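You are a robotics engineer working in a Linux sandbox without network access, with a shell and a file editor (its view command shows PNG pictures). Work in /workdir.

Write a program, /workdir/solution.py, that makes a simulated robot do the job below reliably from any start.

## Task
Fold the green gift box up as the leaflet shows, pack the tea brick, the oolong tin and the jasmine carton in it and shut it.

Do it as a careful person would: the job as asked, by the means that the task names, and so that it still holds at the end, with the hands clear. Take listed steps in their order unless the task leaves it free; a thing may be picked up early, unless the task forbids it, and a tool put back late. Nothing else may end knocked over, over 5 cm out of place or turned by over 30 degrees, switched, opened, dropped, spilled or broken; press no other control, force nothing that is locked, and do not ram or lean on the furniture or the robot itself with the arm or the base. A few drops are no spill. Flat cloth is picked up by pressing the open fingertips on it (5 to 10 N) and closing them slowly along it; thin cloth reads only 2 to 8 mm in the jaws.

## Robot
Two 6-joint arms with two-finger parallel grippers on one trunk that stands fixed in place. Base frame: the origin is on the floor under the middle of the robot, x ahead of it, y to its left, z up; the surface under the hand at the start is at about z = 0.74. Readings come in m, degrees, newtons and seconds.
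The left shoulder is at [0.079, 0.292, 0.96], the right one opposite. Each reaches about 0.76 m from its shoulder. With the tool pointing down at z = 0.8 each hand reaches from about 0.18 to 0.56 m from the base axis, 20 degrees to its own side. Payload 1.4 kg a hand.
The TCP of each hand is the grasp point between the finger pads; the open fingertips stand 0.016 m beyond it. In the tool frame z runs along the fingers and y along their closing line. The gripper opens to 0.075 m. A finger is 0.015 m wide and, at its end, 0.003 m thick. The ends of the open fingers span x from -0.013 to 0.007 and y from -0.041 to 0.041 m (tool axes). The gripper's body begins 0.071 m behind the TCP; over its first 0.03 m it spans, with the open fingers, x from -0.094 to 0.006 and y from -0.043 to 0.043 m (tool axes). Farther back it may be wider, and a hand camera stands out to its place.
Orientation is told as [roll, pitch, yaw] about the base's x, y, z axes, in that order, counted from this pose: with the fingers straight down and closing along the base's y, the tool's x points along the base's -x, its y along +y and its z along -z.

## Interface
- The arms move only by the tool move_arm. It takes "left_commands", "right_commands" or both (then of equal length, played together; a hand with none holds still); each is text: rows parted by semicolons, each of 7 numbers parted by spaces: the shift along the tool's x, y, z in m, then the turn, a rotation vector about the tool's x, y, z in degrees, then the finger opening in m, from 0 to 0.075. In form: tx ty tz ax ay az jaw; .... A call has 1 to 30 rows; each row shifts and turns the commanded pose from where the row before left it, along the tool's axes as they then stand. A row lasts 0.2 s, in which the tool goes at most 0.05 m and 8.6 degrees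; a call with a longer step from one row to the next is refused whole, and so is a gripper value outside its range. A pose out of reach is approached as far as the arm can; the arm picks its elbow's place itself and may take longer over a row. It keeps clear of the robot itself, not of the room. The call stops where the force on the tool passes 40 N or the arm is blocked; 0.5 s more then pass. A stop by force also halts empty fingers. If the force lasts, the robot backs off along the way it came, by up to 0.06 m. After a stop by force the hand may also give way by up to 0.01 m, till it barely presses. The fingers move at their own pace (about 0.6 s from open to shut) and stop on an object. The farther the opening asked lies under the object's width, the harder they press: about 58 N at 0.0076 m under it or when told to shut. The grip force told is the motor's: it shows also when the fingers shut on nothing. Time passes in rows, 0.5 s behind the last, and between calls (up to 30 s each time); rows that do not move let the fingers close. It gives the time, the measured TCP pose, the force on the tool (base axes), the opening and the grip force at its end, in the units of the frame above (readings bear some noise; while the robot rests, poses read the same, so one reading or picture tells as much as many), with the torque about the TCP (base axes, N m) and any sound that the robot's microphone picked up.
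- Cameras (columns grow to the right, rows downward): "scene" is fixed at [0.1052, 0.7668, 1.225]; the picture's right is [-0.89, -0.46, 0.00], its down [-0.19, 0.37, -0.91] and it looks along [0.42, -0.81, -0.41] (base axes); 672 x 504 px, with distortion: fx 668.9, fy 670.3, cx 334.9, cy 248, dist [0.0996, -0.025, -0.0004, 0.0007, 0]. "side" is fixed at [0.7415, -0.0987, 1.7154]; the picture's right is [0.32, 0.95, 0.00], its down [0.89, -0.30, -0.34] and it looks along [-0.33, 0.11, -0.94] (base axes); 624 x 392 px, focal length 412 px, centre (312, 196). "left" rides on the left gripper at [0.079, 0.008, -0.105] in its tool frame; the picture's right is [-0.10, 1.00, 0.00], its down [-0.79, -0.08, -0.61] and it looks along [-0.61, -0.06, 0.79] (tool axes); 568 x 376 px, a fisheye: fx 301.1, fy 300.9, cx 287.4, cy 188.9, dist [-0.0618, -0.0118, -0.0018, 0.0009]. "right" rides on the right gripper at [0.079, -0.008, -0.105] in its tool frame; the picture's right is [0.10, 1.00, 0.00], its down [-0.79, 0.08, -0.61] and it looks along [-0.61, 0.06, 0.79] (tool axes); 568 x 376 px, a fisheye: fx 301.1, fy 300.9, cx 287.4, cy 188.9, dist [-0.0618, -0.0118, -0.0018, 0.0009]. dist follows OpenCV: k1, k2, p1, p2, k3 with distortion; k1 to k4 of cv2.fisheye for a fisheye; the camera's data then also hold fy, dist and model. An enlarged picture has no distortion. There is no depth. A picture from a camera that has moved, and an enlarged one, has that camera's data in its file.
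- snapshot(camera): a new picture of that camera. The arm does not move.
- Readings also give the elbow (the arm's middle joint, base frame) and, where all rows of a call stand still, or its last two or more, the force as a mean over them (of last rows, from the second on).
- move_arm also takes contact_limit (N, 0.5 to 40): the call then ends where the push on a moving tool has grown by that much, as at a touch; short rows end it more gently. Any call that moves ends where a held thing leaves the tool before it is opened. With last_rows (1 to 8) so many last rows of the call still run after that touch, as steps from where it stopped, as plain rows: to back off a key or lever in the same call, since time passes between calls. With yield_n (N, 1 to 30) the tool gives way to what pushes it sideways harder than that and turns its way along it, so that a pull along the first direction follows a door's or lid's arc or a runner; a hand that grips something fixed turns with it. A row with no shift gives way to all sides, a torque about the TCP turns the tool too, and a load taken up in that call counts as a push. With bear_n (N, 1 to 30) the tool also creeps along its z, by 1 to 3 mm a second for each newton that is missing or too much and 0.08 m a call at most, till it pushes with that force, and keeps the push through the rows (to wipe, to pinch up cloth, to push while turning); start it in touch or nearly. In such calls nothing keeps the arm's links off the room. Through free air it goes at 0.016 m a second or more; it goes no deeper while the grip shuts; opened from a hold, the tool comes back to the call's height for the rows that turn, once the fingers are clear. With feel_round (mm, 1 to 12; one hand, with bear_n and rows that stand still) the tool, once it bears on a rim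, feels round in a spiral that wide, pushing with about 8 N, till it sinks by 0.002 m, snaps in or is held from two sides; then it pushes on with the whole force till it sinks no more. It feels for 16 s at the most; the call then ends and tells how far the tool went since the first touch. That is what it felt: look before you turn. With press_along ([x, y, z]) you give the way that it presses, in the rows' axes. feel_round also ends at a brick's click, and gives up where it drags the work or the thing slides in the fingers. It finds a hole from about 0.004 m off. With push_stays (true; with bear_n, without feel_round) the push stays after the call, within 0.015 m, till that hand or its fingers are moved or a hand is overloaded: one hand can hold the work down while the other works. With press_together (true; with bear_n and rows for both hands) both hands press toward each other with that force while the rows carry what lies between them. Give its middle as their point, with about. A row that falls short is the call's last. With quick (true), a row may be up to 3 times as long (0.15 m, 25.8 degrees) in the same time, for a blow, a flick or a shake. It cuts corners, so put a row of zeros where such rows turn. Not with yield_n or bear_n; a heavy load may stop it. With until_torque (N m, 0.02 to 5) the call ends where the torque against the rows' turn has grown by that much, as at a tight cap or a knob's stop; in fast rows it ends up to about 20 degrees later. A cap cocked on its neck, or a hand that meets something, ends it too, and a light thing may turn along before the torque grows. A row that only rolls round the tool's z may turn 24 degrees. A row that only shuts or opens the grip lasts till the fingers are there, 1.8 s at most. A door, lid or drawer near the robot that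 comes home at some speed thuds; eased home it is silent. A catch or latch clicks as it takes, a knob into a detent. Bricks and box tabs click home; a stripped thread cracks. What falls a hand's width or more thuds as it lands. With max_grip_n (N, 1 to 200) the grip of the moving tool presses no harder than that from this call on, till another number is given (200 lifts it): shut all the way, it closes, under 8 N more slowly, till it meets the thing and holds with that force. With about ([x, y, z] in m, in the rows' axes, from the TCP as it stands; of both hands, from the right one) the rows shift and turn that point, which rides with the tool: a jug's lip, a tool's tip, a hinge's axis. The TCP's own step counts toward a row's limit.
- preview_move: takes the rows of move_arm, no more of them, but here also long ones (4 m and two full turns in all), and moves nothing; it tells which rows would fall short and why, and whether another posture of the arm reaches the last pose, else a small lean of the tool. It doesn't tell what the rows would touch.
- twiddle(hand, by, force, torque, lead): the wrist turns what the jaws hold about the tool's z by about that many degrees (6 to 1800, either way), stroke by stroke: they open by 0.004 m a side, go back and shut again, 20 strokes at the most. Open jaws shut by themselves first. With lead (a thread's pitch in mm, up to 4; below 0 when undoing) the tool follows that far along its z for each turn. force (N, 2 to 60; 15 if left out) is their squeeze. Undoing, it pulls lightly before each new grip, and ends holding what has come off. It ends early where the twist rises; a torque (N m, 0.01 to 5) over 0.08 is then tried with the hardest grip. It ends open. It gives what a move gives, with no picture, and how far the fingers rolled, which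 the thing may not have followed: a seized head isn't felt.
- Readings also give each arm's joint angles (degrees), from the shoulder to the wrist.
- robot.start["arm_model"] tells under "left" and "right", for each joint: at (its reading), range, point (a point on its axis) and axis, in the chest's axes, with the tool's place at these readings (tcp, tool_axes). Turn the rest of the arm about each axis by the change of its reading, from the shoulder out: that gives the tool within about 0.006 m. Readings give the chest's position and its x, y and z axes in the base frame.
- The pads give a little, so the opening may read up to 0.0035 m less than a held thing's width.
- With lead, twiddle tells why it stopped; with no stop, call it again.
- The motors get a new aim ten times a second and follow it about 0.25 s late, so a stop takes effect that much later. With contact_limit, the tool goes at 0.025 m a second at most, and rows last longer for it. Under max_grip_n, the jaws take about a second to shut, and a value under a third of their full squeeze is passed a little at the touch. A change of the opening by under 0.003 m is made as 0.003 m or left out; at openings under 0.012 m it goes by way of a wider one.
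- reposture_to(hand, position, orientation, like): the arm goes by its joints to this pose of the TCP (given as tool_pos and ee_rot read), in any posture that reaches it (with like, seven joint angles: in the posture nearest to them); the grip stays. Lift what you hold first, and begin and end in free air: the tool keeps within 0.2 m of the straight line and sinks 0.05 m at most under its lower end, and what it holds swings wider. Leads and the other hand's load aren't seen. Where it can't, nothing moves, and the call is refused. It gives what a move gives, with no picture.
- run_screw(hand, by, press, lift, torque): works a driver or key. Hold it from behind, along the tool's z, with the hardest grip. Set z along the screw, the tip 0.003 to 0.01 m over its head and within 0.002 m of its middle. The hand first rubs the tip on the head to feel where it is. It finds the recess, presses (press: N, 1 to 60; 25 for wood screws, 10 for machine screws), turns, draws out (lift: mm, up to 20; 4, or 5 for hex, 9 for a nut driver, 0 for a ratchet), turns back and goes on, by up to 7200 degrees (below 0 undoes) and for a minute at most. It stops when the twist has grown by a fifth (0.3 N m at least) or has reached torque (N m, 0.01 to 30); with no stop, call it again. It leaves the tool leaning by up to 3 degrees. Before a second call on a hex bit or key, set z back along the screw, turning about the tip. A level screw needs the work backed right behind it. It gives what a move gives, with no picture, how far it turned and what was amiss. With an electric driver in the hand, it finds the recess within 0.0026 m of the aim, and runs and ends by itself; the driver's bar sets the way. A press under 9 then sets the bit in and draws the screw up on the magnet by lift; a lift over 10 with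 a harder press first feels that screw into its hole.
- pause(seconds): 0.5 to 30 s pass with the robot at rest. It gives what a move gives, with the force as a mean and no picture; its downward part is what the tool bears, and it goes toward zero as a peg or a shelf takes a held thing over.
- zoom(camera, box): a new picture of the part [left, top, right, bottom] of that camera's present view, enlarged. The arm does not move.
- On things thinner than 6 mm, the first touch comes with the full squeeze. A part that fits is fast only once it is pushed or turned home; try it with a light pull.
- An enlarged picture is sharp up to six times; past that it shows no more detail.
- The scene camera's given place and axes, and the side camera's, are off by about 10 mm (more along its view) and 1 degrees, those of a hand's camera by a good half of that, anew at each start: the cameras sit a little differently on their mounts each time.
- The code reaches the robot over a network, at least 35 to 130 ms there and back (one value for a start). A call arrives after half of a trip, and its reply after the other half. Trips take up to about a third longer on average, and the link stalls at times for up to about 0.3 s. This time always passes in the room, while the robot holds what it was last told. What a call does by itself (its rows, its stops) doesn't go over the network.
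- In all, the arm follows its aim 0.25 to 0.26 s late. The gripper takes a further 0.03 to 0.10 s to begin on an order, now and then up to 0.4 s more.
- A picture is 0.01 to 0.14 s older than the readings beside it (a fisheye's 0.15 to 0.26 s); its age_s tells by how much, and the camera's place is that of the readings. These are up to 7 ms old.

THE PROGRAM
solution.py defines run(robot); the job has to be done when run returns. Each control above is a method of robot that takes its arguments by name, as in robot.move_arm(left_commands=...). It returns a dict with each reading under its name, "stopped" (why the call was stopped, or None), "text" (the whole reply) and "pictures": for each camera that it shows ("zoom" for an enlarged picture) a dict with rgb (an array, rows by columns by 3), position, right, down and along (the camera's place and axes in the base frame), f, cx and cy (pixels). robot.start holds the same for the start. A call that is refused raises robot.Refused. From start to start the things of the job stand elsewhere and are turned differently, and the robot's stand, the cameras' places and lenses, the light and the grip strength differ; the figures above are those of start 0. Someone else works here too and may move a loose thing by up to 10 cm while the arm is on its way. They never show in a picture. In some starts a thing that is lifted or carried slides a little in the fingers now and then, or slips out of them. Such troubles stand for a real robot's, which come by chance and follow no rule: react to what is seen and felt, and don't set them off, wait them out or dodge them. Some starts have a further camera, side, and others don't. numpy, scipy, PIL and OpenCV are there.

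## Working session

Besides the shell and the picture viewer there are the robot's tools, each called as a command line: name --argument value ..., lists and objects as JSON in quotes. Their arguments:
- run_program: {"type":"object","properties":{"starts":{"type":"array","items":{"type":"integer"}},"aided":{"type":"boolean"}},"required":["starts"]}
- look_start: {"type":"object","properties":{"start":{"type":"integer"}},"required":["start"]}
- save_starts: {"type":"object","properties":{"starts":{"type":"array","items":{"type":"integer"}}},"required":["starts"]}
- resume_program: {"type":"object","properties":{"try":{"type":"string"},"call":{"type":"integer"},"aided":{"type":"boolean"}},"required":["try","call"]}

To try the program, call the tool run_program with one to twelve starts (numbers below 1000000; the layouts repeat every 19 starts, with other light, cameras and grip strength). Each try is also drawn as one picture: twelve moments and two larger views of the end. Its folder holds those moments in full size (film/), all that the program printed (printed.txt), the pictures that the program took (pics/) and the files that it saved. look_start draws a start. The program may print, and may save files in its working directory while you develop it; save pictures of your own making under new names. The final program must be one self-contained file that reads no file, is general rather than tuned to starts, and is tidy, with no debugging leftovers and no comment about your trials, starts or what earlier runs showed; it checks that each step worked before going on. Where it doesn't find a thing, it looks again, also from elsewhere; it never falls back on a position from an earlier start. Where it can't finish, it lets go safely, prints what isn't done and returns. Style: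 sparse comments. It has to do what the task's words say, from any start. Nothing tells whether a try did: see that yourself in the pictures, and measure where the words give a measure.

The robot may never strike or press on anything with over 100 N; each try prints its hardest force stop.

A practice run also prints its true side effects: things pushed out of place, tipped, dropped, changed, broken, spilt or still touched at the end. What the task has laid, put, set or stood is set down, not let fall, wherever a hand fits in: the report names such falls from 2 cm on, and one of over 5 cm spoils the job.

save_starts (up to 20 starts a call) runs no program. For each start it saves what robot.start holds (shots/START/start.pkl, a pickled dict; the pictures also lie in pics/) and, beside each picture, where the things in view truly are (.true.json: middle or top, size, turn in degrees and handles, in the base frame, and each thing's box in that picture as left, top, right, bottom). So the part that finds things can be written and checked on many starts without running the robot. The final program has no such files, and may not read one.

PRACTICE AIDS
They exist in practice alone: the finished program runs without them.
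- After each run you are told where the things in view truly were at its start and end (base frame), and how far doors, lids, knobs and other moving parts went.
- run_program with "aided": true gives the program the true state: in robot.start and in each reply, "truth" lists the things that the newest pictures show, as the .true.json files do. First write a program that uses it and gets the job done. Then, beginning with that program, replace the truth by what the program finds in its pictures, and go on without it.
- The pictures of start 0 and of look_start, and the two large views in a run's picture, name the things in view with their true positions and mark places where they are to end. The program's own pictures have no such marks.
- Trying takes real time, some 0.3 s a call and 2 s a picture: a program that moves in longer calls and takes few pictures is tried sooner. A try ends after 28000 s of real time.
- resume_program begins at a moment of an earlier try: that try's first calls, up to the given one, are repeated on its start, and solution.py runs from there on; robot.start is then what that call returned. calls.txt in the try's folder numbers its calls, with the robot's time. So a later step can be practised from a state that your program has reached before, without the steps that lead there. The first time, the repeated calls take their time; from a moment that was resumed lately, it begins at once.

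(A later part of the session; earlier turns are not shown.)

run_program --starts '[85,86,87,88,89,90,91,92,93,94,95,96]'

```text
start 85: the program ran to its end; ended at 1096 s after 637 calls; force stops 0; side effects: none; picture: runs/094_start85/film.png
truly, at the start (base frame, m): green gift box middle [0.364, 0.01, 0.741], turned -86.0 degrees; tea brick middle [0.348, 0.376, 0.75], turned 164.0 degrees; green gift box inside top [0.368, 0.011, 0.743], turned -86.0 degrees; oolong tin middle [0.493, 0.231, 0.751], turned -77.0 degrees; jasmine carton middle [0.315, -0.298, 0.751], turned -86.0 degrees; green gift box left inner wall middle [0.351, 0.196, 0.741], turned to 0.0 degrees (shut 90.0, open 0.0); green gift box right front ear middle [0.291, -0.109, 0.741], turned to -0.0 degrees (shut 90.0, open 0.0); green gift box left wall top middle [0.353, 0.165, 0.741], turned to 0.0 degrees (shut 90.0, open 0.0); green gift box right outer wall middle [0.373, -0.112, 0.741], turned to -0.0 degrees (shut 90.0, open 0.0); green gift box left outer wall middle [0.355, 0.132, 0.741], turned to -0.0 degrees (shut 90.0, open 0.0); green gift box right wall top middle [0.375, -0.144, 0.741], turned to 0.0 degrees (shut 90.0, open 0.0); green gift box right inner wall middle [0.378, -0.176, 0.741], turned to 0.0 degrees (shut 90.0, open 0.0); green gift box left front ear middle [0.275, 0.118, 0.741], turned to -0.0 degrees (shut 90.0, open 0.0); green gift box left back ear middle [0.437, 0.129, 0.741], turned to 0.0 degrees (shut 90.0, open 0.0); green gift box front wall middle [0.282, 0.004, 0.741], turned to 0.0 degrees (shut 90.0, open 0.0); green gift box right back ear middle [0.454, -0.097, 0.741], turned to 0.0 degrees (shut 90.0, open 0.0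)
truly, at the end (base frame, m): green gift box middle [0.363, -0.011, 0.741], turned -91.0 degrees; tea brick middle [0.375, 0.041, 0.753], turned 82.0 degrees; green gift box inside top [0.367, -0.012, 0.743], turned -91.0 degrees; oolong tin middle [0.37, -0.002, 0.754], turned -97.0 degrees; jasmine carton middle [0.368, -0.054, 0.754], turned -91.0 degrees; green gift box right wall top middle [0.362, -0.102, 0.8], turned to 81.4 degrees (shut 90.0, open 0.0); green gift box left wall top middle [0.364, 0.079, 0.799], turned to 93.7 degrees (shut 90.0, open 0.0); green gift box right outer wall middle [0.362, -0.105, 0.771], turned to 89.6 degrees (shut 90.0, open 0.0); green gift box right lid wing middle [0.363, -0.092, 0.776], turned to 94.4 degrees (shut 90.0, open 0.0); green gift box right front ear middle [0.331, -0.101, 0.769], turned to 89.5 degrees (shut 90.0, open 0.0); green gift box right inner wall middle [0.362, -0.098, 0.772], turned to 97.9 degrees (shut 90.0, open 0.0); green gift box left outer wall middle [0.364, 0.082, 0.771], turned to 89.5 degrees (shut 90.0, open 0.0); green gift box left lid wing middle [0.365, 0.07, 0.776], turned to 90.4 degrees (shut 90.0, open 0.0); green gift box left front ear middle [0.333, 0.079, 0.769], turned to 89.5 degrees (shut 90.0, open 0.0); green gift box left inner wall middle [0.364, 0.075, 0.771], turned to 85.6 degrees (shut 90.0, open 0.0); green gift box left back ear middle [0.394, 0.078, 0.769], turned to 89.5 degrees (shut 90.0, open 0.0)
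truly, parts that move: green gift box left inner wall turns from 90 (shut) to 0 (open) degrees: 0 at the start, -0.1 to 106.4 on the way, 85.6 at the end; green gift box right front ear turns from 90 (shut) to 0 (open) degrees: -0 at the start, -25.2 to 146.2 on the way, 89.5 at the end; green gift box left wall top turns from 90 (shut) to 0 (open) degrees: 0 at the start, 0 to 98.7 on the way, 93.7 at the end; green gift box right outer wall turns from 90 (shut) to 0 (open) degrees: -0 at the start, -0 to 90.5 on the way, 89.6 at the end; green gift box left outer wall turns from 90 (shut) to 0 (open) degrees: -0 at the start, -0.1 to 90.4 on the way, 89.5 at the end; green gift box right wall top turns from 90 (shut) to 0 (open) degrees: 0 at the start, 0 to 97.8 on the way, 81.4 at the end; green gift box right inner wall turns from 90 (shut) to 0 (open) degrees: 0 at the start, 0 to 110 on the way, 97.9 at the end; green gift box left front ear turns from 90 (shut) to 0 (open) degrees: -0 at the start, -25.2 to 148.1 on the way, 89.5 at the end
The box is folded, packed and shut.

start 86: the program ran to its end; ended at 1072 s after 631 calls; force stops 0; side effects: none; picture: runs/094_start86/film.png
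truly, at the start (base frame, m): green gift box middle [0.323, -0.007, 0.741], turned -83.0 degrees; tea brick middle [0.539, 0.239, 0.75], turned 44.0 degrees; green gift box inside top [0.327, -0.007, 0.743], turned -83.0 degrees; oolong tin middle [0.277, 0.282, 0.751], turned -34.0 degrees; jasmine carton middle [0.229, -0.263, 0.751], turned -2.0 degrees; green gift box left inner wall middle [0.3, 0.178, 0.741], turned to 0.0 degrees (shut 90.0, open 0.0); green gift box left wall top middle [0.304, 0.146, 0.741], turned to 0.0 degrees (shut 90.0, open 0.0); green gift box left outer wall middle [0.308, 0.114, 0.741], turned to -0.0 degrees (shut 90.0, open 0.0); green gift box left back ear middle [0.39, 0.116, 0.741], turned to 0.0 degrees (shut 90.0, open 0.0); green gift box right outer wall middle [0.338, -0.129, 0.741], turned to -0.0 degrees (shut 90.0, open 0.0); green gift box right front ear middle [0.256, -0.13, 0.741], turned to -0.0 degrees (shut 90.0, open 0.0); green gift box right wall top middle [0.342, -0.161, 0.741], turned to 0.0 degrees (shut 90.0, open 0.0); green gift box right inner wall middle [0.346, -0.193, 0.741], turned to 0.0 degrees (shut 90.0, open 0.0); green gift box left front ear middle [0.228, 0.095, 0.741], turned to -0.0 degrees (shut 90.0, open 0.0); green gift box right back ear middle [0.418, -0.11, 0.741], turned to 0.0 degrees (shut 90.0, open 0.0); green gift box front wall middle [0.241, -0.018, 0.741], turned to 0.0 degrees (shut 90.0, open 0.0)
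truly, at the end (base frame, m): green gift box middle [0.352, -0.011, 0.741], turned -89.0 degrees; tea brick middle [0.361, 0.041, 0.753], turned 83.0 degrees; green gift box inside top [0.356, -0.011, 0.743], turned -89.0 degrees; oolong tin middle [0.361, -0.001, 0.754], turned -96.0 degrees; jasmine carton middle [0.353, -0.053, 0.754], turned 91.0 degrees; green gift box right wall top middle [0.354, -0.102, 0.8], turned to 82.6 degrees (shut 90.0, open 0.0); green gift box left wall top middle [0.35, 0.079, 0.799], turned to 94.9 degrees (shut 90.0, open 0.0); green gift box right front ear middle [0.323, -0.102, 0.769], turned to 89.5 degrees (shut 90.0, open 0.0); green gift box right outer wall middle [0.354, -0.105, 0.771], turned to 89.6 degrees (shut 90.0, open 0.0); green gift box right lid wing middle [0.354, -0.093, 0.776], turned to 91.4 degrees (shut 90.0, open 0.0); green gift box right inner wall middle [0.354, -0.098, 0.772], turned to 96.6 degrees (shut 90.0, open 0.0); green gift box left outer wall middle [0.35, 0.082, 0.771], turned to 89.6 degrees (shut 90.0, open 0.0); green gift box left lid wing middle [0.351, 0.071, 0.776], turned to 90.3 degrees (shut 90.0, open 0.0); green gift box left front ear middle [0.32, 0.078, 0.769], turned to 89.5 degrees (shut 90.0, open 0.0); green gift box left inner wall middle [0.35, 0.075, 0.77], turned to 85.3 degrees (shut 90.0, open 0.0); green gift box right back ear middle [0.384, -0.101, 0.769], turned to 89.5 degrees (shut 90.0, open 0.0)
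truly, parts that move: green gift box left inner wall turns from 90 (shut) to 0 (open) degrees: 0 at the start, -0.1 to 105.7 on the way, 85.3 at the end; green gift box left wall top turns from 90 (shut) to 0 (open) degrees: 0 at the start, -0.2 to 98.4 on the way, 94.9 at the end; green gift box left outer wall turns from 90 (shut) to 0 (open) degrees: -0 at the start, -0 to 90.4 on the way, 89.6 at the end; green gift box left back ear turns from 90 (shut) to 0 (open) degrees: 0 at the start, -57.5 to 148.4 on the way, 89.5 at the end; green gift box right outer wall turns from 90 (shut) to 0 (open) degrees: -0 at the start, -0 to 90.4 on the way, 89.6 at the end; green gift box right front ear turns from 90 (shut) to 0 (open) degrees: -0 at the start, -26.2 to 145.4 on the way, 89.5 at the end; green gift box right wall top turns from 90 (shut) to 0 (open) degrees: 0 at the start, 0 to 98.7 on the way, 82.6 at the end; green gift box right inner wall turns from 90 (shut) to 0 (open) degrees: 0 at the start, 0 to 108.4 on the way, 96.6 at the end
The box is folded, packed and shut.

start 87: the program ran to its end; ended at 1109 s after 632 calls; force stops 0; side effects: none; picture: runs/094_start87/film.png
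truly, at the start (base frame, m): green gift box middle [0.332, -0.009, 0.741], turned -64.0 degrees; tea brick middle [0.443, 0.242, 0.75], turned -59.0 degrees; green gift box inside top [0.336, -0.007, 0.743], turned -64.0 degrees; oolong tin middle [0.321, 0.439, 0.751], turned 135.0 degrees; jasmine carton middle [0.371, -0.31, 0.751], turned 163.0 degrees; green gift box left back ear middle [0.356, 0.129, 0.741], turned to 0.0 degrees (shut 90.0, open 0.0); green gift box left lid wing middle [0.435, 0.156, 0.741], turned to 0.0 degrees (shut 90.0, open 0.0); green gift box left wall top middle [0.264, 0.13, 0.741], turned to 0.0 degrees (shut 90.0, open 0.0); green gift box left inner wall middle [0.25, 0.159, 0.741], turned to 0.0 degrees (shut 90.0, open 0.0); green gift box left outer wall middle [0.278, 0.101, 0.741], turned to -0.0 degrees (shut 90.0, open 0.0); green gift box front wall middle [0.258, -0.045, 0.741], turned to 0.0 degrees (shut 90.0, open 0.0); green gift box back wall middle [0.407, 0.028, 0.741], turned to -0.0 degrees (shut 90.0, open 0.0); green gift box right front ear middle [0.309, -0.147, 0.741], turned to -0.0 degrees (shut 90.0, open 0.0); green gift box lid middle [0.48, 0.063, 0.741], turned to -0.0 degrees (shut 90.0, open 0.0); green gift box right outer wall middle [0.386, -0.119, 0.741], turned to -0.0 degrees (shut 90.0, open 0.0); green gift box left front ear middle [0.209, 0.057, 0.741], turned to -0.0 degrees (shut 90.0, open 0.0)
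truly, at the end (base frame, m): green gift box middle [0.379, 0.01, 0.741], turned -87.0 degrees; tea brick middle [0.385, 0.064, 0.753], turned -101.0 degrees; oolong tin middle [0.384, 0.02, 0.754], turned 85.0 degrees; jasmine carton middle [0.378, -0.033, 0.754], turned 93.0 degrees; green gift box right wall top middle [0.384, -0.08, 0.8], turned to 82.6 degrees (shut 90.0, open 0.0); green gift box left wall top middle [0.374, 0.1, 0.799], turned to 95.0 degrees (shut 90.0, open 0.0); green gift box right front ear middle [0.354, -0.081, 0.769], turned to 89.5 degrees (shut 90.0, open 0.0); green gift box right outer wall middle [0.384, -0.083, 0.771], turned to 89.6 degrees (shut 90.0, open 0.0); green gift box right lid wing middle [0.384, -0.069, 0.776], turned to 97.0 degrees (shut 90.0, open 0.0); green gift box right inner wall middle [0.384, -0.076, 0.772], turned to 96.6 degrees (shut 90.0, open 0.0); green gift box left front ear middle [0.343, 0.099, 0.769], turned to 89.5 degrees (shut 90.0, open 0.0); green gift box left outer wall middle [0.374, 0.104, 0.771], turned to 89.6 degrees (shut 90.0, open 0.0); green gift box left lid wing middle [0.375, 0.092, 0.776], turned to 89.5 degrees (shut 90.0, open 0.0); green gift box left inner wall middle [0.374, 0.097, 0.77], turned to 85.3 degrees (shut 90.0, open 0.0); green gift box left back ear middle [0.404, 0.102, 0.769], turned to 89.5 degrees (shut 90.0, open 0.0); green gift box lid middle [0.38, 0.01, 0.797], turned to 91.5 degrees (shut 90.0, open 0.0)
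truly, parts that move: green gift box left back ear turns from 90 (shut) to 0 (open) degrees: 0 at the start, -35.1 to 147.5 on the way, 89.5 at the end; green gift box left lid wing turns from 90 (shut) to 0 (open) degrees: 0 at the start, 0 to 156.5 on the way, 89.5 at the end; green gift box left wall top turns from 90 (shut) to 0 (open) degrees: 0 at the start, -0.2 to 98.1 on the way, 95 at the end; green gift box left inner wall turns from 90 (shut) to 0 (open) degrees: 0 at the start, -0.1 to 107.1 on the way, 85.3 at the end; green gift box left outer wall turns from 90 (shut) to 0 (open) degrees: -0 at the start, -0 to 90.4 on the way, 89.6 at the end; green gift box front wall turns from 90 (shut) to 0 (open) degrees: 0 at the start, 0 to 150 on the way, 89.3 at the end; green gift box back wall turns from 90 (shut) to 0 (open) degrees: -0 at the start, -0 to 148.6 on the way, 91 at the end; green gift box right front ear turns from 90 (shut) to 0 (open) degrees: -0 at the start, -33.6 to 145.2 on the way, 89.5 at the end
The box is folded, packed and shut.

start 88: the program ran to its end; ended at 1119 s after 646 calls; force stops 0; side effects: none; picture: runs/094_start88/film.png
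truly, at the start (base frame, m): green gift box middle [0.44, -0.048, 0.741], turned -104.0 degrees; tea brick middle [0.539, 0.261, 0.75], turned -2.0 degrees; green gift box inside top [0.444, -0.048, 0.743], turned -104.0 degrees; oolong tin middle [0.648, 0.217, 0.751], turned 87.0 degrees; jasmine carton middle [0.554, -0.305, 0.751], turned -167.0 degrees; green gift box right front ear middle [0.334, -0.139, 0.741], turned to -0.0 degrees (shut 90.0, open 0.0); green gift box right wall top middle [0.404, -0.198, 0.741], turned to 0.0 degrees (shut 90.0, open 0.0); green gift box right outer wall middle [0.412, -0.167, 0.741], turned to -0.0 degrees (shut 90.0, open 0.0); green gift box right inner wall middle [0.397, -0.229, 0.741], turned to 0.0 degrees (shut 90.0, open 0.0); green gift box right back ear middle [0.493, -0.177, 0.741], turned to 0.0 degrees (shut 90.0, open 0.0); green gift box front wall middle [0.36, -0.028, 0.741], turned to 0.0 degrees (shut 90.0, open 0.0); green gift box back wall middle [0.521, -0.067, 0.741], turned to -0.0 degrees (shut 90.0, open 0.0); green gift box right lid wing middle [0.577, -0.187, 0.741], turned to 0.0 degrees (shut 90.0, open 0.0); green gift box left front ear middle [0.388, 0.082, 0.741], turned to -0.0 degrees (shut 90.0, open 0.0); green gift box lid middle [0.6, -0.086, 0.741], turned to -0.0 degrees (shut 90.0, open 0.0); green gift box left outer wall middle [0.469, 0.072, 0.741], turned to -0.0 degrees (shut 90.0, open 0.0)
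truly, at the end (base frame, m): green gift box middle [0.37, -0.007, 0.741], turned -90.0 degrees; tea brick middle [0.382, 0.046, 0.753], turned -106.0 degrees; green gift box inside top [0.374, -0.007, 0.743], turned -90.0 degrees; oolong tin middle [0.374, -0.001, 0.754], turned 85.0 degrees; jasmine carton middle [0.364, -0.052, 0.754], turned -90.0 degrees; green gift box right wall top middle [0.37, -0.097, 0.8], turned to 81.3 degrees (shut 90.0, open 0.0); green gift box left wall top middle [0.37, 0.083, 0.799], turned to 94.9 degrees (shut 90.0, open 0.0); green gift box left outer wall middle [0.37, 0.086, 0.771], turned to 89.6 degrees (shut 90.0, open 0.0); green gift box left lid wing middle [0.371, 0.075, 0.776], turned to 88.2 degrees (shut 90.0, open 0.0); green gift box left front ear middle [0.339, 0.083, 0.769], turned to 89.5 degrees (shut 90.0, open 0.0); green gift box right front ear middle [0.339, -0.097, 0.769], turned to 89.5 degrees (shut 90.0, open 0.0); green gift box right outer wall middle [0.37, -0.101, 0.771], turned to 89.6 degrees (shut 90.0, open 0.0); green gift box right lid wing middle [0.371, -0.086, 0.776], turned to 98.2 degrees (shut 90.0, open 0.0); green gift box right inner wall middle [0.37, -0.094, 0.772], turned to 97.9 degrees (shut 90.0, open 0.0); green gift box left inner wall middle [0.37, 0.08, 0.77], turned to 85.1 degrees (shut 90.0, open 0.0); green gift box left back ear middle [0.4, 0.083, 0.769], turned to 89.5 degrees (shut 90.0, open 0.0)
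truly, parts that move: green gift box right front ear turns from 90 (shut) to 0 (open) degrees: -0 at the start, -31 to 145.8 on the way, 89.5 at the end; green gift box right wall top turns from 90 (shut) to 0 (open) degrees: 0 at the start, 0 to 98 on the way, 81.3 at the end; green gift box right outer wall turns from 90 (shut) to 0 (open) degrees: -0 at the start, -0.1 to 90.5 on the way, 89.6 at the end; green gift box right inner wall turns from 90 (shut) to 0 (open) degrees: 0 at the start, 0 to 111.6 on the way, 97.9 at the end; green gift box right back ear turns from 90 (shut) to 0 (open) degrees: 0 at the start, -43.7 to 150.9 on the way, 89.5 at the end; green gift box front wall turns from 90 (shut) to 0 (open) degrees: 0 at the start, 0 to 149.3 on the way, 89.3 at the end; green gift box back wall turns from 90 (shut) to 0 (open) degrees: -0 at the start, -0 to 150.7 on the way, 91 at the end; green gift box right lid wing turns from 90 (shut) to 0 (open) degrees: 0 at the start, 0 to 165.7 on the way, 98.2 at the end
The box is folded, packed and shut.

start 89: the program ran to its end; ended at 1122 s after 620 calls; force stops 0; side effects: none; picture: runs/094_start89/film.png
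truly, at the start (base frame, m): green gift box middle [0.313, 0.107, 0.741], turned -73.0 degrees; tea brick middle [0.397, 0.357, 0.75], turned 27.0 degrees; green gift box inside top [0.317, 0.108, 0.743], turned -73.0 degrees; oolong tin middle [0.367, 0.449, 0.751], turned 110.0 degrees; jasmine carton middle [0.342, -0.178, 0.751], turned -150.0 degrees; green gift box right front ear middle [0.267, -0.025, 0.741], turned to -0.0 degrees (shut 90.0, open 0.0); green gift box right outer wall middle [0.348, -0.011, 0.741], turned to -0.0 degrees (shut 90.0, open 0.0); green gift box left inner wall middle [0.26, 0.286, 0.741], turned to 0.0 degrees (shut 90.0, open 0.0); green gift box right wall top middle [0.357, -0.042, 0.741], turned to 0.0 degrees (shut 90.0, open 0.0); green gift box front wall middle [0.234, 0.083, 0.741], turned to 0.0 degrees (shut 90.0, open 0.0); green gift box left wall top middle [0.269, 0.255, 0.741], turned to 0.0 degrees (shut 90.0, open 0.0); green gift box left back ear middle [0.359, 0.239, 0.741], turned to 0.0 degrees (shut 90.0, open 0.0); green gift box right inner wall middle [0.366, -0.072, 0.741], turned to 0.0 degrees (shut 90.0, open 0.0); green gift box left outer wall middle [0.278, 0.224, 0.741], turned to -0.0 degrees (shut 90.0, open 0.0); green gift box left lid wing middle [0.442, 0.253, 0.741], turned to 0.0 degrees (shut 90.0, open 0.0); green gift box right back ear middle [0.424, 0.021, 0.741], turned to 0.0 degrees (shut 90.0, open 0.0)
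truly, at the end (base frame, m): green gift box middle [0.364, 0.003, 0.741], turned -86.0 degrees; tea brick middle [0.371, 0.055, 0.753], turned 85.0 degrees; green gift box inside top [0.368, 0.003, 0.743], turned -86.0 degrees; oolong tin middle [0.372, 0.013, 0.754], turned 88.0 degrees; jasmine carton middle [0.375, -0.039, 0.754], turned -86.0 degrees; green gift box right wall top middle [0.37, -0.087, 0.8], turned to 82.2 degrees (shut 90.0, open 0.0); green gift box left wall top middle [0.358, 0.093, 0.799], turned to 94.9 degrees (shut 90.0, open 0.0); green gift box right front ear middle [0.339, -0.089, 0.769], turned to 89.5 degrees (shut 90.0, open 0.0); green gift box right outer wall middle [0.37, -0.09, 0.771], turned to 89.6 degrees (shut 90.0, open 0.0); green gift box right lid wing middle [0.37, -0.077, 0.776], turned to 94.2 degrees (shut 90.0, open 0.0); green gift box right inner wall middle [0.369, -0.083, 0.772], turned to 97.0 degrees (shut 90.0, open 0.0); green gift box left outer wall middle [0.358, 0.096, 0.771], turned to 89.6 degrees (shut 90.0, open 0.0); green gift box left lid wing middle [0.359, 0.085, 0.776], turned to 90.4 degrees (shut 90.0, open 0.0); green gift box left front ear middle [0.327, 0.091, 0.769], turned to 89.5 degrees (shut 90.0, open 0.0); green gift box left inner wall middle [0.358, 0.09, 0.77], turned to 85.4 degrees (shut 90.0, open 0.0); green gift box right back ear middle [0.399, -0.085, 0.769], turned to 89.5 degrees (shut 90.0, open 0.0)
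truly, parts that move: green gift box right front ear turns from 90 (shut) to 0 (open) degrees: -0 at the start, -26 to 144.3 on the way, 89.5 at the end; green gift box right outer wall turns from 90 (shut) to 0 (open) degrees: -0 at the start, -0 to 90.5 on the way, 89.6 at the end; green gift box left inner wall turns from 90 (shut) to 0 (open) degrees: 0 at the start, 0 to 107.3 on the way, 85.4 at the end; green gift box right wall top turns from 90 (shut) to 0 (open) degrees: 0 at the start, -0.1 to 98.4 on the way, 82.2 at the end; green gift box front wall turns from 90 (shut) to 0 (open) degrees: 0 at the start, 0 to 147.5 on the way, 89.3 at the end; green gift box left wall top turns from 90 (shut) to 0 (open) degrees: 0 at the start, 0 to 98.3 on the way, 94.9 at the end; green gift box left back ear turns from 90 (shut) to 0 (open) degrees: 0 at the start, -39.9 to 147.1 on the way, 89.5 at the end; green gift box right inner wall turns from 90 (shut) to 0 (open) degrees: 0 at the start, 0 to 107.1 on the way, 97 at the end
The box is folded, packed and shut.

start 90: the program ran to its end; ended at 1099 s after 649 calls; force stops 1, the hardest at 40 N; side effects: none; picture: runs/094_start90/film.png
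truly, at the start (base frame, m): green gift box middle [0.296, 0.092, 0.741], turned -116.0 degrees; tea brick middle [0.455, 0.312, 0.75], turned 76.0 degrees; green gift box inside top [0.3, 0.091, 0.743], turned -116.0 degrees; oolong tin middle [0.356, 0.347, 0.751], turned 99.0 degrees; jasmine carton middle [0.308, -0.155, 0.751], turned -27.0 degrees; green gift box right outer wall middle [0.242, -0.017, 0.741], turned to -0.0 degrees (shut 90.0, open 0.0); green gift box left front ear middle [0.274, 0.231, 0.741], turned to -0.0 degrees (shut 90.0, open 0.0); green gift box right back ear middle [0.319, -0.046, 0.741], turned to 0.0 degrees (shut 90.0, open 0.0); green gift box right wall top middle [0.227, -0.046, 0.741], turned to 0.0 degrees (shut 90.0, open 0.0); green gift box left wall top middle [0.365, 0.231, 0.741], turned to 0.0 degrees (shut 90.0, open 0.0); green gift box left outer wall middle [0.351, 0.202, 0.741], turned to -0.0 degrees (shut 90.0, open 0.0); green gift box right inner wall middle [0.213, -0.075, 0.741], turned to 0.0 degrees (shut 90.0, open 0.0); green gift box left inner wall middle [0.379, 0.26, 0.741], turned to 0.0 degrees (shut 90.0, open 0.0); green gift box right front ear middle [0.173, 0.027, 0.741], turned to -0.0 degrees (shut 90.0, open 0.0); green gift box back wall middle [0.371, 0.055, 0.741], turned to -0.0 degrees (shut 90.0, open 0.0); green gift box right lid wing middle [0.398, -0.073, 0.741], turned to 0.0 degrees (shut 90.0, open 0.0)
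truly, at the end (base frame, m): green gift box middle [0.369, -0.006, 0.741], turned -89.0 degrees; oolong tin middle [0.38, 0.0, 0.754], turned 84.0 degrees; green gift box left wall top middle [0.368, 0.084, 0.799], turned to 94.9 degrees (shut 90.0, open 0.0); green gift box right wall top middle [0.371, -0.096, 0.8], turned to 87.9 degrees (shut 90.0, open 0.0); green gift box left outer wall middle [0.368, 0.087, 0.771], turned to 89.6 degrees (shut 90.0, open 0.0); green gift box left lid wing middle [0.369, 0.075, 0.776], turned to 91.9 degrees (shut 90.0, open 0.0); green gift box left front ear middle [0.337, 0.083, 0.769], turned to 89.5 degrees (shut 90.0, open 0.0); green gift box left inner wall middle [0.368, 0.081, 0.77], turned to 85.3 degrees (shut 90.0, open 0.0); green gift box right front ear middle [0.34, -0.097, 0.769], turned to 89.5 degrees (shut 90.0, open 0.0); green gift box right outer wall middle [0.371, -0.1, 0.771], turned to 89.5 degrees (shut 90.0, open 0.0); green gift box right lid wing middle [0.371, -0.086, 0.776], turned to 95.9 degrees (shut 90.0, open 0.0); green gift box right inner wall middle [0.37, -0.093, 0.771], turned to 91.4 degrees (shut 90.0, open 0.0); green gift box left back ear middle [0.398, 0.084, 0.769], turned to 89.5 degrees (shut 90.0, open 0.0); green gift box right back ear middle [0.4, -0.096, 0.769], turned to 89.5 degrees (shut 90.0, open 0.0); green gift box lid middle [0.37, -0.006, 0.797], turned to 91.5 degrees (shut 90.0, open 0.0); green gift box front wall middle [0.315, -0.007, 0.77], turned to 89.3 degrees (shut 90.0, open 0.0)
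truly, parts that move: green gift box right outer wall turns from 90 (shut) to 0 (open) degrees: -0 at the start, -0 to 90.5 on the way, 89.5 at the end; green gift box left front ear turns from 90 (shut) to 0 (open) degrees: -0 at the start, -23.2 to 147 on the way, 89.5 at the end; green gift box right back ear turns from 90 (shut) to 0 (open) degrees: 0 at the start, -30 to 151 on the way, 89.5 at the end; green gift box right wall top turns from 90 (shut) to 0 (open) degrees: 0 at the start, 0 to 93.6 on the way, 87.9 at the end; green gift box left wall top turns from 90 (shut) to 0 (open) degrees: 0 at the start, 0 to 98.3 on the way, 94.9 at the end; green gift box left outer wall turns from 90 (shut) to 0 (open) degrees: -0 at the start, -0 to 90.4 on the way, 89.6 at the end; green gift box right inner wall turns from 90 (shut) to 0 (open) degrees: 0 at the start, 0 to 107.5 on the way, 91.4 at the end; green gift box left inner wall turns from 90 (shut) to 0 (open) degrees: 0 at the start, 0 to 108.9 on the way, 85.3 at the end
The box is folded, packed and shut.

start 91: the program ran to its end; ended at 1215 s after 697 calls; force stops 0; side effects: none; picture: runs/094_start91/film.png
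truly, at the start (base frame, m): green gift box middle [0.35, -0.077, 0.741], turned -64.0 degrees; tea brick middle [0.38, 0.293, 0.75], turned -161.0 degrees; green gift box inside top [0.353, -0.076, 0.743], turned -64.0 degrees; oolong tin middle [0.498, 0.216, 0.751], turned -68.0 degrees; jasmine carton middle [0.279, -0.487, 0.751], turned -74.0 degrees; green gift box right front ear middle [0.326, -0.215, 0.741], turned to -0.0 degrees (shut 90.0, open 0.0); green gift box left inner wall middle [0.269, 0.091, 0.741], turned to 0.0 degrees (shut 90.0, open 0.0); green gift box left wall top middle [0.283, 0.062, 0.741], turned to 0.0 degrees (shut 90.0, open 0.0); green gift box right outer wall middle [0.403, -0.188, 0.741], turned to -0.0 degrees (shut 90.0, open 0.0); green gift box left back ear middle [0.374, 0.06, 0.741], turned to 0.0 degrees (shut 90.0, open 0.0); green gift box right wall top middle [0.417, -0.217, 0.741], turned to 0.0 degrees (shut 90.0, open 0.0); green gift box left outer wall middle [0.297, 0.033, 0.741], turned to -0.0 degrees (shut 90.0, open 0.0); green gift box right inner wall middle [0.431, -0.245, 0.741], turned to 0.0 degrees (shut 90.0, open 0.0); green gift box front wall middle [0.275, -0.113, 0.741], turned to 0.0 degrees (shut 90.0, open 0.0); green gift box left lid wing middle [0.454, 0.087, 0.741], turned to 0.0 degrees (shut 90.0, open 0.0); green gift box right back ear middle [0.473, -0.144, 0.741], turned to 0.0 degrees (shut 90.0, open 0.0)
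truly, at the end (base frame, m): green gift box middle [0.379, 0.0, 0.742], turned -89.0 degrees; green gift box inside top [0.383, 0.0, 0.743], turned -89.0 degrees; oolong tin middle [0.389, 0.007, 0.754], turned -96.0 degrees; jasmine carton middle [0.381, -0.044, 0.754], turned -90.0 degrees; green gift box left wall top middle [0.377, 0.09, 0.799], turned to 95.0 degrees (shut 90.0, open 0.0); green gift box right wall top middle [0.38, -0.09, 0.8], turned to 81.6 degrees (shut 90.0, open 0.0); green gift box left outer wall middle [0.377, 0.093, 0.771], turned to 89.6 degrees (shut 90.0, open 0.0); green gift box left front ear middle [0.347, 0.09, 0.769], turned to 89.5 degrees (shut 90.0, open 0.0); green gift box left lid wing middle [0.379, 0.081, 0.776], turned to 93.4 degrees (shut 90.0, open 0.0); green gift box left inner wall middle [0.378, 0.087, 0.77], turned to 85.1 degrees (shut 90.0, open 0.0); green gift box right front ear middle [0.35, -0.091, 0.769], turned to 89.5 degrees (shut 90.0, open 0.0); green gift box right outer wall middle [0.38, -0.094, 0.771], turned to 89.6 degrees (shut 90.0, open 0.0); green gift box right lid wing middle [0.381, -0.081, 0.776], turned to 93.5 degrees (shut 90.0, open 0.0); green gift box right inner wall middle [0.38, -0.086, 0.772], turned to 97.6 degrees (shut 90.0, open 0.0); green gift box left back ear middle [0.407, 0.091, 0.769], turned to 89.5 degrees (shut 90.0, open 0.0); green gift box lid middle [0.379, 0.0, 0.797], turned to 91.5 degrees (shut 90.0, open 0.0)
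truly, parts that move: green gift box right front ear turns from 90 (shut) to 0 (open) degrees: -0 at the start, -27.6 to 149.5 on the way, 89.5 at the end; green gift box left inner wall turns from 90 (shut) to 0 (open) degrees: 0 at the start, -0.1 to 104.1 on the way, 85.1 at the end; green gift box left wall top turns from 90 (shut) to 0 (open) degrees: 0 at the start, 0 to 98.6 on the way, 95 at the end; green gift box right outer wall turns from 90 (shut) to 0 (open) degrees: -0 at the start, -0 to 90.5 on the way, 89.6 at the end; green gift box left back ear turns from 90 (shut) to 0 (open) degrees: 0 at the start, -30.1 to 151.3 on the way, 89.5 at the end; green gift box right wall top turns from 90 (shut) to 0 (open) degrees: 0 at the start, -0.1 to 94.5 on the way, 81.6 at the end; green gift box left outer wall turns from 90 (shut) to 0 (open) degrees: -0 at the start, -0 to 90.4 on the way, 89.6 at the end; green gift box right inner wall turns from 90 (shut) to 0 (open) degrees: 0 at the start, 0 to 110.3 on the way, 97.6 at the end
The box is folded, packed and shut.

start 92: the program ran to its end; ended at 1221 s after 721 calls; force stops 0; side effects: none; picture: runs/094_start92/film.png
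truly, at the start (base frame, m): green gift box middle [0.438, 0.034, 0.741], turned -65.0 degrees; tea brick middle [0.368, 0.323, 0.75], turned -80.0 degrees; green gift box inside top [0.441, 0.036, 0.743], turned -65.0 degrees; oolong tin middle [0.623, 0.285, 0.751], turned -4.0 degrees; jasmine carton middle [0.481, -0.369, 0.751], turned 85.0 degrees; green gift box front wall middle [0.363, 0.0, 0.741], turned to 0.0 degrees (shut 90.0, open 0.0); green gift box right front ear middle [0.411, -0.103, 0.741], turned to -0.0 degrees (shut 90.0, open 0.0); green gift box left front ear middle [0.316, 0.103, 0.741], turned to -0.0 degrees (shut 90.0, open 0.0); green gift box right outer wall middle [0.489, -0.077, 0.741], turned to -0.0 degrees (shut 90.0, open 0.0); green gift box right wall top middle [0.503, -0.106, 0.741], turned to 0.0 degrees (shut 90.0, open 0.0); green gift box right inner wall middle [0.516, -0.135, 0.741], turned to 0.0 degrees (shut 90.0, open 0.0); green gift box left outer wall middle [0.386, 0.146, 0.741], turned to -0.0 degrees (shut 90.0, open 0.0); green gift box left wall top middle [0.373, 0.175, 0.741], turned to 0.0 degrees (shut 90.0, open 0.0); green gift box back wall middle [0.513, 0.069, 0.741], turned to -0.0 degrees (shut 90.0, open 0.0); green gift box right back ear middle [0.559, -0.035, 0.741], turned to 0.0 degrees (shut 90.0, open 0.0); green gift box left inner wall middle [0.36, 0.204, 0.741], turned to 0.0 degrees (shut 90.0, open 0.0)
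truly, at the end (base frame, m): green gift box middle [0.369, 0.001, 0.742], turned -90.0 degrees; tea brick middle [0.382, 0.052, 0.753], turned -100.0 degrees; green gift box inside top [0.373, 0.001, 0.743], turned -90.0 degrees; oolong tin middle [0.378, 0.009, 0.754], turned 84.0 degrees; jasmine carton middle [0.372, -0.043, 0.754], turned 90.0 degrees; green gift box right wall top middle [0.369, -0.089, 0.8], turned to 81.9 degrees (shut 90.0, open 0.0); green gift box left wall top middle [0.368, 0.091, 0.799], turned to 95.0 degrees (shut 90.0, open 0.0); green gift box right front ear middle [0.339, -0.089, 0.769], turned to 89.5 degrees (shut 90.0, open 0.0); green gift box right outer wall middle [0.369, -0.093, 0.771], turned to 89.6 degrees (shut 90.0, open 0.0); green gift box right lid wing middle [0.37, -0.08, 0.776], turned to 92.1 degrees (shut 90.0, open 0.0); green gift box right inner wall middle [0.369, -0.086, 0.772], turned to 97.3 degrees (shut 90.0, open 0.0); green gift box left front ear middle [0.337, 0.091, 0.769], turned to 89.5 degrees (shut 90.0, open 0.0); green gift box left outer wall middle [0.368, 0.094, 0.771], turned to 89.6 degrees (shut 90.0, open 0.0); green gift box left lid wing middle [0.369, 0.083, 0.776], turned to 90.9 degrees (shut 90.0, open 0.0); green gift box right back ear middle [0.399, -0.089, 0.769], turned to 89.5 degrees (shut 90.0, open 0.0); green gift box left inner wall middle [0.368, 0.088, 0.77], turned to 85.2 degrees (shut 90.0, open 0.0)
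truly, parts that move: green gift box front wall turns from 90 (shut) to 0 (open) degrees: 0 at the start, 0 to 146.9 on the way, 89.4 at the end; green gift box right front ear turns from 90 (shut) to 0 (open) degrees: -0 at the start, -24.3 to 149.4 on the way, 89.5 at the end; green gift box left front ear turns from 90 (shut) to 0 (open) degrees: -0 at the start, -24.3 to 151.3 on the way, 89.5 at the end; green gift box right outer wall turns from 90 (shut) to 0 (open) degrees: -0 at the start, -0.2 to 90.5 on the way, 89.6 at the end; green gift box right wall top turns from 90 (shut) to 0 (open) degrees: 0 at the start, 0 to 98.1 on the way, 81.9 at the end; green gift box right inner wall turns from 90 (shut) to 0 (open) degrees: 0 at the start, 0 to 109.9 on the way, 97.3 at the end; green gift box left outer wall turns from 90 (shut) to 0 (open) degrees: -0 at the start, -0 to 90.4 on the way, 89.6 at the end; green gift box left wall top turns from 90 (shut) to 0 (open) degrees: 0 at the start, -0.2 to 98.5 on the way, 95 at the end
The box is folded, packed and shut.

start 93: the program ran to its end; ended at 1112 s after 634 calls; force stops 0; side effects: none; picture: runs/094_start93/film.png
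truly, at the start (base frame, m): green gift box middle [0.358, 0.034, 0.741], turned -125.0 degrees; tea brick middle [0.282, 0.348, 0.75], turned -100.0 degrees; green gift box inside top [0.362, 0.031, 0.743], turned -125.0 degrees; oolong tin middle [0.38, 0.381, 0.751], turned 112.0 degrees; jasmine carton middle [0.331, -0.223, 0.751], turned -103.0 degrees; green gift box right outer wall middle [0.287, -0.066, 0.741], turned to -0.0 degrees (shut 90.0, open 0.0); green gift box right front ear middle [0.226, -0.012, 0.741], turned to -0.0 degrees (shut 90.0, open 0.0); green gift box right wall top middle [0.269, -0.092, 0.741], turned to 0.0 degrees (shut 90.0, open 0.0); green gift box right inner wall middle [0.25, -0.118, 0.741], turned to 0.0 degrees (shut 90.0, open 0.0); green gift box right back ear middle [0.359, -0.106, 0.741], turned to 0.0 degrees (shut 90.0, open 0.0); green gift box left front ear middle [0.358, 0.174, 0.741], turned to -0.0 degrees (shut 90.0, open 0.0); green gift box front wall middle [0.291, 0.082, 0.741], turned to 0.0 degrees (shut 90.0, open 0.0); green gift box back wall middle [0.426, -0.014, 0.741], turned to -0.0 degrees (shut 90.0, open 0.0); green gift box left wall top middle [0.448, 0.16, 0.741], turned to 0.0 degrees (shut 90.0, open 0.0); green gift box left outer wall middle [0.429, 0.134, 0.741], turned to -0.0 degrees (shut 90.0, open 0.0); green gift box left inner wall middle [0.467, 0.186, 0.741], turned to 0.0 degrees (shut 90.0, open 0.0)
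truly, at the end (base frame, m): green gift box middle [0.372, -0.012, 0.741], turned -91.0 degrees; tea brick middle [0.383, 0.039, 0.753], turned -100.0 degrees; green gift box inside top [0.376, -0.012, 0.743], turned -91.0 degrees; oolong tin middle [0.379, -0.005, 0.754], turned 81.0 degrees; jasmine carton middle [0.369, -0.057, 0.754], turned -91.0 degrees; green gift box right wall top middle [0.37, -0.102, 0.8], turned to 80.9 degrees (shut 90.0, open 0.0); green gift box left wall top middle [0.373, 0.079, 0.799], turned to 94.9 degrees (shut 90.0, open 0.0); green gift box right front ear middle [0.339, -0.101, 0.769], turned to 89.5 degrees (shut 90.0, open 0.0); green gift box right outer wall middle [0.37, -0.105, 0.771], turned to 89.6 degrees (shut 90.0, open 0.0); green gift box right lid wing middle [0.371, -0.093, 0.776], turned to 92.6 degrees (shut 90.0, open 0.0); green gift box right inner wall middle [0.37, -0.098, 0.772], turned to 98.3 degrees (shut 90.0, open 0.0); green gift box left outer wall middle [0.374, 0.082, 0.771], turned to 89.6 degrees (shut 90.0, open 0.0); green gift box left front ear middle [0.343, 0.079, 0.769], turned to 89.5 degrees (shut 90.0, open 0.0); green gift box left lid wing middle [0.374, 0.069, 0.776], turned to 93.4 degrees (shut 90.0, open 0.0); green gift box right back ear middle [0.399, -0.102, 0.769], turned to 89.5 degrees (shut 90.0, open 0.0); green gift box left inner wall middle [0.373, 0.075, 0.77], turned to 85.1 degrees (shut 90.0, open 0.0)
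truly, parts that move: green gift box right outer wall turns from 90 (shut) to 0 (open) degrees: -0 at the start, -0 to 90.5 on the way, 89.6 at the end; green gift box right front ear turns from 90 (shut) to 0 (open) degrees: -0 at the start, -27.8 to 145.3 on the way, 89.5 at the end; green gift box right wall top turns from 90 (shut) to 0 (open) degrees: 0 at the start, 0 to 94.4 on the way, 80.9 at the end; green gift box right inner wall turns from 90 (shut) to 0 (open) degrees: 0 at the start, 0 to 105.3 on the way, 98.3 at the end; green gift box right back ear turns from 90 (shut) to 0 (open) degrees: 0 at the start, -30.3 to 151.5 on the way, 89.5 at the end; green gift box left front ear turns from 90 (shut) to 0 (open) degrees: -0 at the start, -27.8 to 150.3 on the way, 89.5 at the end; green gift box front wall turns from 90 (shut) to 0 (open) degrees: 0 at the start, 0 to 148.5 on the way, 89.3 at the end; green gift box back wall turns from 90 (shut) to 0 (open) degrees: -0 at the start, -0.1 to 147.5 on the way, 91 at the end
The box is folded, packed and shut.

start 94: the program ran to its end; ended at 1176 s after 710 calls; force stops 0; side effects: none; picture: runs/094_start94/film.png
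truly, at the start (base frame, m): green gift box middle [0.481, -0.115, 0.741], turned -92.0 degrees; tea brick middle [0.684, 0.079, 0.75], turned -168.0 degrees; green gift box inside top [0.485, -0.115, 0.743], turned -92.0 degrees; oolong tin middle [0.497, 0.244, 0.751], turned 143.0 degrees; jasmine carton middle [0.418, -0.413, 0.751], turned -86.0 degrees; green gift box front wall middle [0.398, -0.111, 0.741], turned to 0.0 degrees (shut 90.0, open 0.0); green gift box right front ear middle [0.394, -0.225, 0.741], turned to -0.0 degrees (shut 90.0, open 0.0); green gift box right outer wall middle [0.476, -0.237, 0.741], turned to -0.0 degrees (shut 90.0, open 0.0); green gift box left front ear middle [0.404, 0.002, 0.741], turned to -0.0 degrees (shut 90.0, open 0.0); green gift box right wall top middle [0.474, -0.269, 0.741], turned to 0.0 degrees (shut 90.0, open 0.0); green gift box right inner wall middle [0.473, -0.301, 0.741], turned to 0.0 degrees (shut 90.0, open 0.0); green gift box left outer wall middle [0.486, 0.008, 0.741], turned to -0.0 degrees (shut 90.0, open 0.0); green gift box right back ear middle [0.558, -0.232, 0.741], turned to 0.0 degrees (shut 90.0, open 0.0); green gift box back wall middle [0.564, -0.118, 0.741], turned to -0.0 degrees (shut 90.0, open 0.0); green gift box left wall top middle [0.487, 0.04, 0.741], turned to 0.0 degrees (shut 90.0, open 0.0); red lantern pane middle [0.365, 0.782, 0.808], turned -90.0 degrees
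truly, at the end (base frame, m): green gift box middle [0.366, 0.002, 0.741], turned -87.0 degrees; tea brick middle [0.376, 0.055, 0.753], turned -96.0 degrees; green gift box inside top [0.37, 0.002, 0.743], turned -87.0 degrees; oolong tin middle [0.377, 0.013, 0.754], turned 85.0 degrees; jasmine carton middle [0.371, -0.041, 0.754], turned -88.0 degrees; green gift box right wall top middle [0.37, -0.088, 0.8], turned to 80.9 degrees (shut 90.0, open 0.0); green gift box left wall top middle [0.361, 0.092, 0.799], turned to 92.6 degrees (shut 90.0, open 0.0); green gift box right front ear middle [0.339, -0.089, 0.769], turned to 89.5 degrees (shut 90.0, open 0.0); green gift box right outer wall middle [0.37, -0.091, 0.771], turned to 89.6 degrees (shut 90.0, open 0.0); green gift box right lid wing middle [0.37, -0.079, 0.776], turned to 92.3 degrees (shut 90.0, open 0.0); green gift box right inner wall middle [0.37, -0.084, 0.772], turned to 98.3 degrees (shut 90.0, open 0.0); green gift box left front ear middle [0.331, 0.091, 0.769], turned to 89.5 degrees (shut 90.0, open 0.0); green gift box left outer wall middle [0.361, 0.096, 0.771], turned to 89.5 degrees (shut 90.0, open 0.0); green gift box left lid wing middle [0.363, 0.084, 0.776], turned to 89.1 degrees (shut 90.0, open 0.0); green gift box left inner wall middle [0.362, 0.088, 0.771], turned to 86.6 degrees (shut 90.0, open 0.0); green gift box right back ear middle [0.4, -0.086, 0.769], turned to 89.5 degrees (shut 90.0, open 0.0)
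truly, parts that move: green gift box front wall turns from 90 (shut) to 0 (open) degrees: 0 at the start, 0 to 151.6 on the way, 89.3 at the end; green gift box right front ear turns from 90 (shut) to 0 (open) degrees: -0 at the start, -39.6 to 144.8 on the way, 89.5 at the end; green gift box right outer wall turns from 90 (shut) to 0 (open) degrees: -0 at the start, -0.1 to 90.5 on the way, 89.6 at the end; green gift box left front ear turns from 90 (shut) to 0 (open) degrees: -0 at the start, -39.6 to 152.9 on the way, 89.5 at the end; green gift box right wall top turns from 90 (shut) to 0 (open) degrees: 0 at the start, -0.1 to 98.1 on the way, 80.9 at the end; green gift box right inner wall turns from 90 (shut) to 0 (open) degrees: 0 at the start, 0 to 110.8 on the way, 98.3 at the end; green gift box left outer wall turns from 90 (shut) to 0 (open) degrees: -0 at the start, -0 to 90.4 on the way, 89.5 at the end; green gift box right back ear turns from 90 (shut) to 0 (open) degrees: 0 at the start, -37.3 to 149.6 on the way, 89.5 at the end
The box is folded, packed and shut.

start 95: the program ran to its end; ended at 1060 s after 622 calls; force stops 0; side effects: none; picture: runs/094_start95/film.png
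truly, at the start (base frame, m): green gift box middle [0.4, 0.003, 0.741], turned -146.0 degrees; tea brick middle [0.49, 0.307, 0.75], turned 99.0 degrees; green gift box inside top [0.403, 0.0, 0.743], turned -146.0 degrees; oolong tin middle [0.44, 0.22, 0.751], turned -76.0 degrees; jasmine carton middle [0.355, -0.276, 0.751], turned 75.0 degrees; green gift box right back ear middle [0.352, -0.128, 0.741], turned to 0.0 degrees (shut 90.0, open 0.0); green gift box right wall top middle [0.272, -0.083, 0.741], turned to -0.0 degrees (shut 90.0, open 0.0); green gift box right outer wall middle [0.299, -0.065, 0.741], turned to -0.0 degrees (shut 90.0, open 0.0); green gift box right inner wall middle [0.246, -0.101, 0.741], turned to -0.0 degrees (shut 90.0, open 0.0); green gift box right lid wing middle [0.407, -0.191, 0.741], turned to 0.0 degrees (shut 90.0, open 0.0); green gift box right front ear middle [0.26, 0.007, 0.741], turned to -0.0 degrees (shut 90.0, open 0.0); green gift box left front ear middle [0.449, 0.135, 0.741], turned to -0.0 degrees (shut 90.0, open 0.0); green gift box back wall middle [0.447, -0.066, 0.741], turned to -0.0 degrees (shut 90.0, open 0.0); green gift box lid middle [0.493, -0.133, 0.741], turned to -0.0 degrees (shut 90.0, open 0.0); green gift box front wall middle [0.354, 0.072, 0.741], turned to 0.0 degrees (shut 90.0, open 0.0); green gift box left outer wall middle [0.502, 0.072, 0.741], turned to -0.0 degrees (shut 90.0, open 0.0)
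truly, at the end (base frame, m): green gift box middle [0.37, 0.001, 0.741], turned -90.0 degrees; green gift box inside top [0.374, 0.001, 0.743], turned -90.0 degrees; oolong tin middle [0.381, 0.01, 0.754], turned -98.0 degrees; jasmine carton middle [0.367, -0.042, 0.754], turned 91.0 degrees; green gift box right wall top middle [0.37, -0.089, 0.8], turned to 80.9 degrees (shut 90.0, open 0.0); green gift box left wall top middle [0.369, 0.091, 0.799], turned to 94.9 degrees (shut 90.0, open 0.0); green gift box right outer wall middle [0.37, -0.093, 0.771], turned to 89.6 degrees (shut 90.0, open 0.0); green gift box right front ear middle [0.339, -0.089, 0.769], turned to 89.5 degrees (shut 90.0, open 0.0); green gift box right lid wing middle [0.371, -0.08, 0.776], turned to 93.9 degrees (shut 90.0, open 0.0); green gift box right inner wall middle [0.37, -0.085, 0.772], turned to 98.3 degrees (shut 90.0, open 0.0); green gift box left outer wall middle [0.369, 0.094, 0.771], turned to 89.6 degrees (shut 90.0, open 0.0); green gift box left lid wing middle [0.37, 0.083, 0.776], turned to 89.7 degrees (shut 90.0, open 0.0); green gift box left front ear middle [0.339, 0.091, 0.769], turned to 89.5 degrees (shut 90.0, open 0.0); green gift box left inner wall middle [0.369, 0.088, 0.77], turned to 85.4 degrees (shut 90.0, open 0.0); green gift box right back ear middle [0.4, -0.089, 0.769], turned to 89.5 degrees (shut 90.0, open 0.0); green gift box left back ear middle [0.399, 0.091, 0.769], turned to 89.5 degrees (shut 90.0, open 0.0)
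truly, parts that move: green gift box right back ear turns from 90 (shut) to 0 (open) degrees: 0 at the start, -41.1 to 156.6 on the way, 89.5 at the end; green gift box right wall top turns from 90 (shut) to 0 (open) degrees: -0 at the start, -0.1 to 98.1 on the way, 80.9 at the end; green gift box right outer wall turns from 90 (shut) to 0 (open) degrees: -0 at the start, -0 to 90.5 on the way, 89.6 at the end; green gift box right inner wall turns from 90 (shut) to 0 (open) degrees: -0 at the start, -0.1 to 110.9 on the way, 98.3 at the end; green gift box right lid wing turns from 90 (shut) to 0 (open) degrees: 0 at the start, 0 to 158.8 on the way, 93.9 at the end; green gift box right front ear turns from 90 (shut) to 0 (open) degrees: -0 at the start, -28.3 to 148.7 on the way, 89.5 at the end; green gift box left front ear turns from 90 (shut) to 0 (open) degrees: -0 at the start, -28.3 to 150.4 on the way, 89.5 at the end; green gift box back wall turns from 90 (shut) to 0 (open) degrees: -0 at the start, -0 to 150.1 on the way, 91 at the end
The box is folded, packed and shut.

start 96: the program ran to its end; ended at 1079 s after 615 calls; force stops 0; side effects: none; picture: runs/094_start96/film.png
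truly, at the start (base frame, m): green gift box middle [0.416, -0.169, 0.741], turned 175.0 degrees; tea brick middle [0.422, 0.198, 0.75], turned -94.0 degrees; green gift box inside top [0.415, -0.173, 0.743], turned 175.0 degrees; oolong tin middle [0.396, 0.279, 0.751], turned -149.0 degrees; jasmine carton middle [0.462, -0.5, 0.751], turned 97.0 degrees; green gift box right back ear middle [0.296, -0.241, 0.741], turned to 0.0 degrees (shut 90.0, open 0.0); green gift box right outer wall middle [0.294, -0.159, 0.741], turned to -0.0 degrees (shut 90.0, open 0.0); green gift box back wall middle [0.409, -0.252, 0.741], turned to -0.0 degrees (shut 90.0, open 0.0); green gift box right wall top middle [0.261, -0.156, 0.741], turned to 0.0 degrees (shut 90.0, open 0.0); green gift box right lid wing middle [0.299, -0.325, 0.741], turned to 0.0 degrees (shut 90.0, open 0.0); green gift box right front ear middle [0.309, -0.078, 0.741], turned to -0.0 degrees (shut 90.0, open 0.0); green gift box right inner wall middle [0.23, -0.153, 0.741], turned to 0.0 degrees (shut 90.0, open 0.0); green gift box lid middle [0.402, -0.333, 0.741], turned to -0.0 degrees (shut 90.0, open 0.0); green gift box front wall middle [0.423, -0.087, 0.741], turned to 0.0 degrees (shut 90.0, open 0.0); green gift box left back ear middle [0.522, -0.26, 0.741], turned to 0.0 degrees (shut 90.0, open 0.0); green gift box tuck flap middle [0.395, -0.41, 0.741], turned to -0.0 degrees (shut 90.0, open 0.0)
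truly, at the end (base frame, m): green gift box middle [0.372, -0.006, 0.741], turned -88.0 degrees; tea brick middle [0.383, 0.043, 0.753], turned -102.0 degrees; green gift box inside top [0.376, -0.006, 0.743], turned -88.0 degrees; oolong tin middle [0.382, 0.0, 0.754], turned -97.0 degrees; jasmine carton middle [0.373, -0.05, 0.754], turned 92.0 degrees; green gift box right wall top middle [0.375, -0.096, 0.8], turned to 82.8 degrees (shut 90.0, open 0.0); green gift box left wall top middle [0.369, 0.084, 0.799], turned to 94.9 degrees (shut 90.0, open 0.0); green gift box right front ear middle [0.344, -0.097, 0.769], turned to 89.5 degrees (shut 90.0, open 0.0); green gift box right outer wall middle [0.375, -0.1, 0.771], turned to 89.6 degrees (shut 90.0, open 0.0); green gift box right lid wing middle [0.375, -0.087, 0.776], turned to 93.6 degrees (shut 90.0, open 0.0); green gift box right inner wall middle [0.375, -0.092, 0.772], turned to 96.4 degrees (shut 90.0, open 0.0); green gift box left outer wall middle [0.369, 0.087, 0.771], turned to 89.6 degrees (shut 90.0, open 0.0); green gift box left front ear middle [0.339, 0.083, 0.769], turned to 89.5 degrees (shut 90.0, open 0.0); green gift box left lid wing middle [0.37, 0.076, 0.776], turned to 89.3 degrees (shut 90.0, open 0.0); green gift box left inner wall middle [0.369, 0.081, 0.77], turned to 85.0 degrees (shut 90.0, open 0.0); green gift box left back ear middle [0.399, 0.085, 0.769], turned to 89.5 degrees (shut 90.0, open 0.0)
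truly, parts that move: green gift box right back ear turns from 90 (shut) to 0 (open) degrees: 0 at the start, -54.3 to 152.4 on the way, 89.5 at the end; green gift box right outer wall turns from 90 (shut) to 0 (open) degrees: -0 at the start, -0 to 90.4 on the way, 89.6 at the end; green gift box back wall turns from 90 (shut) to 0 (open) degrees: -0 at the start, -0 to 153.6 on the way, 91 at the end; green gift box right wall top turns from 90 (shut) to 0 (open) degrees: 0 at the start, -0.1 to 98.3 on the way, 82.8 at the end; green gift box right lid wing turns from 90 (shut) to 0 (open) degrees: 0 at the start, 0 to 158.2 on the way, 93.6 at the end; green gift box right front ear turns from 90 (shut) to 0 (open) degrees: -0 at the start, -27.8 to 143.5 on the way, 89.5 at the end; green gift box right inner wall turns from 90 (shut) to 0 (open) degrees: 0 at the start, 0 to 108.5 on the way, 96.4 at the end; green gift box lid turns from 90 (shut) to 0 (open) degrees: -0 at the start, -35.8 to 91.5 on the way, 91.5 at the end
The box is folded, packed and shut.
```

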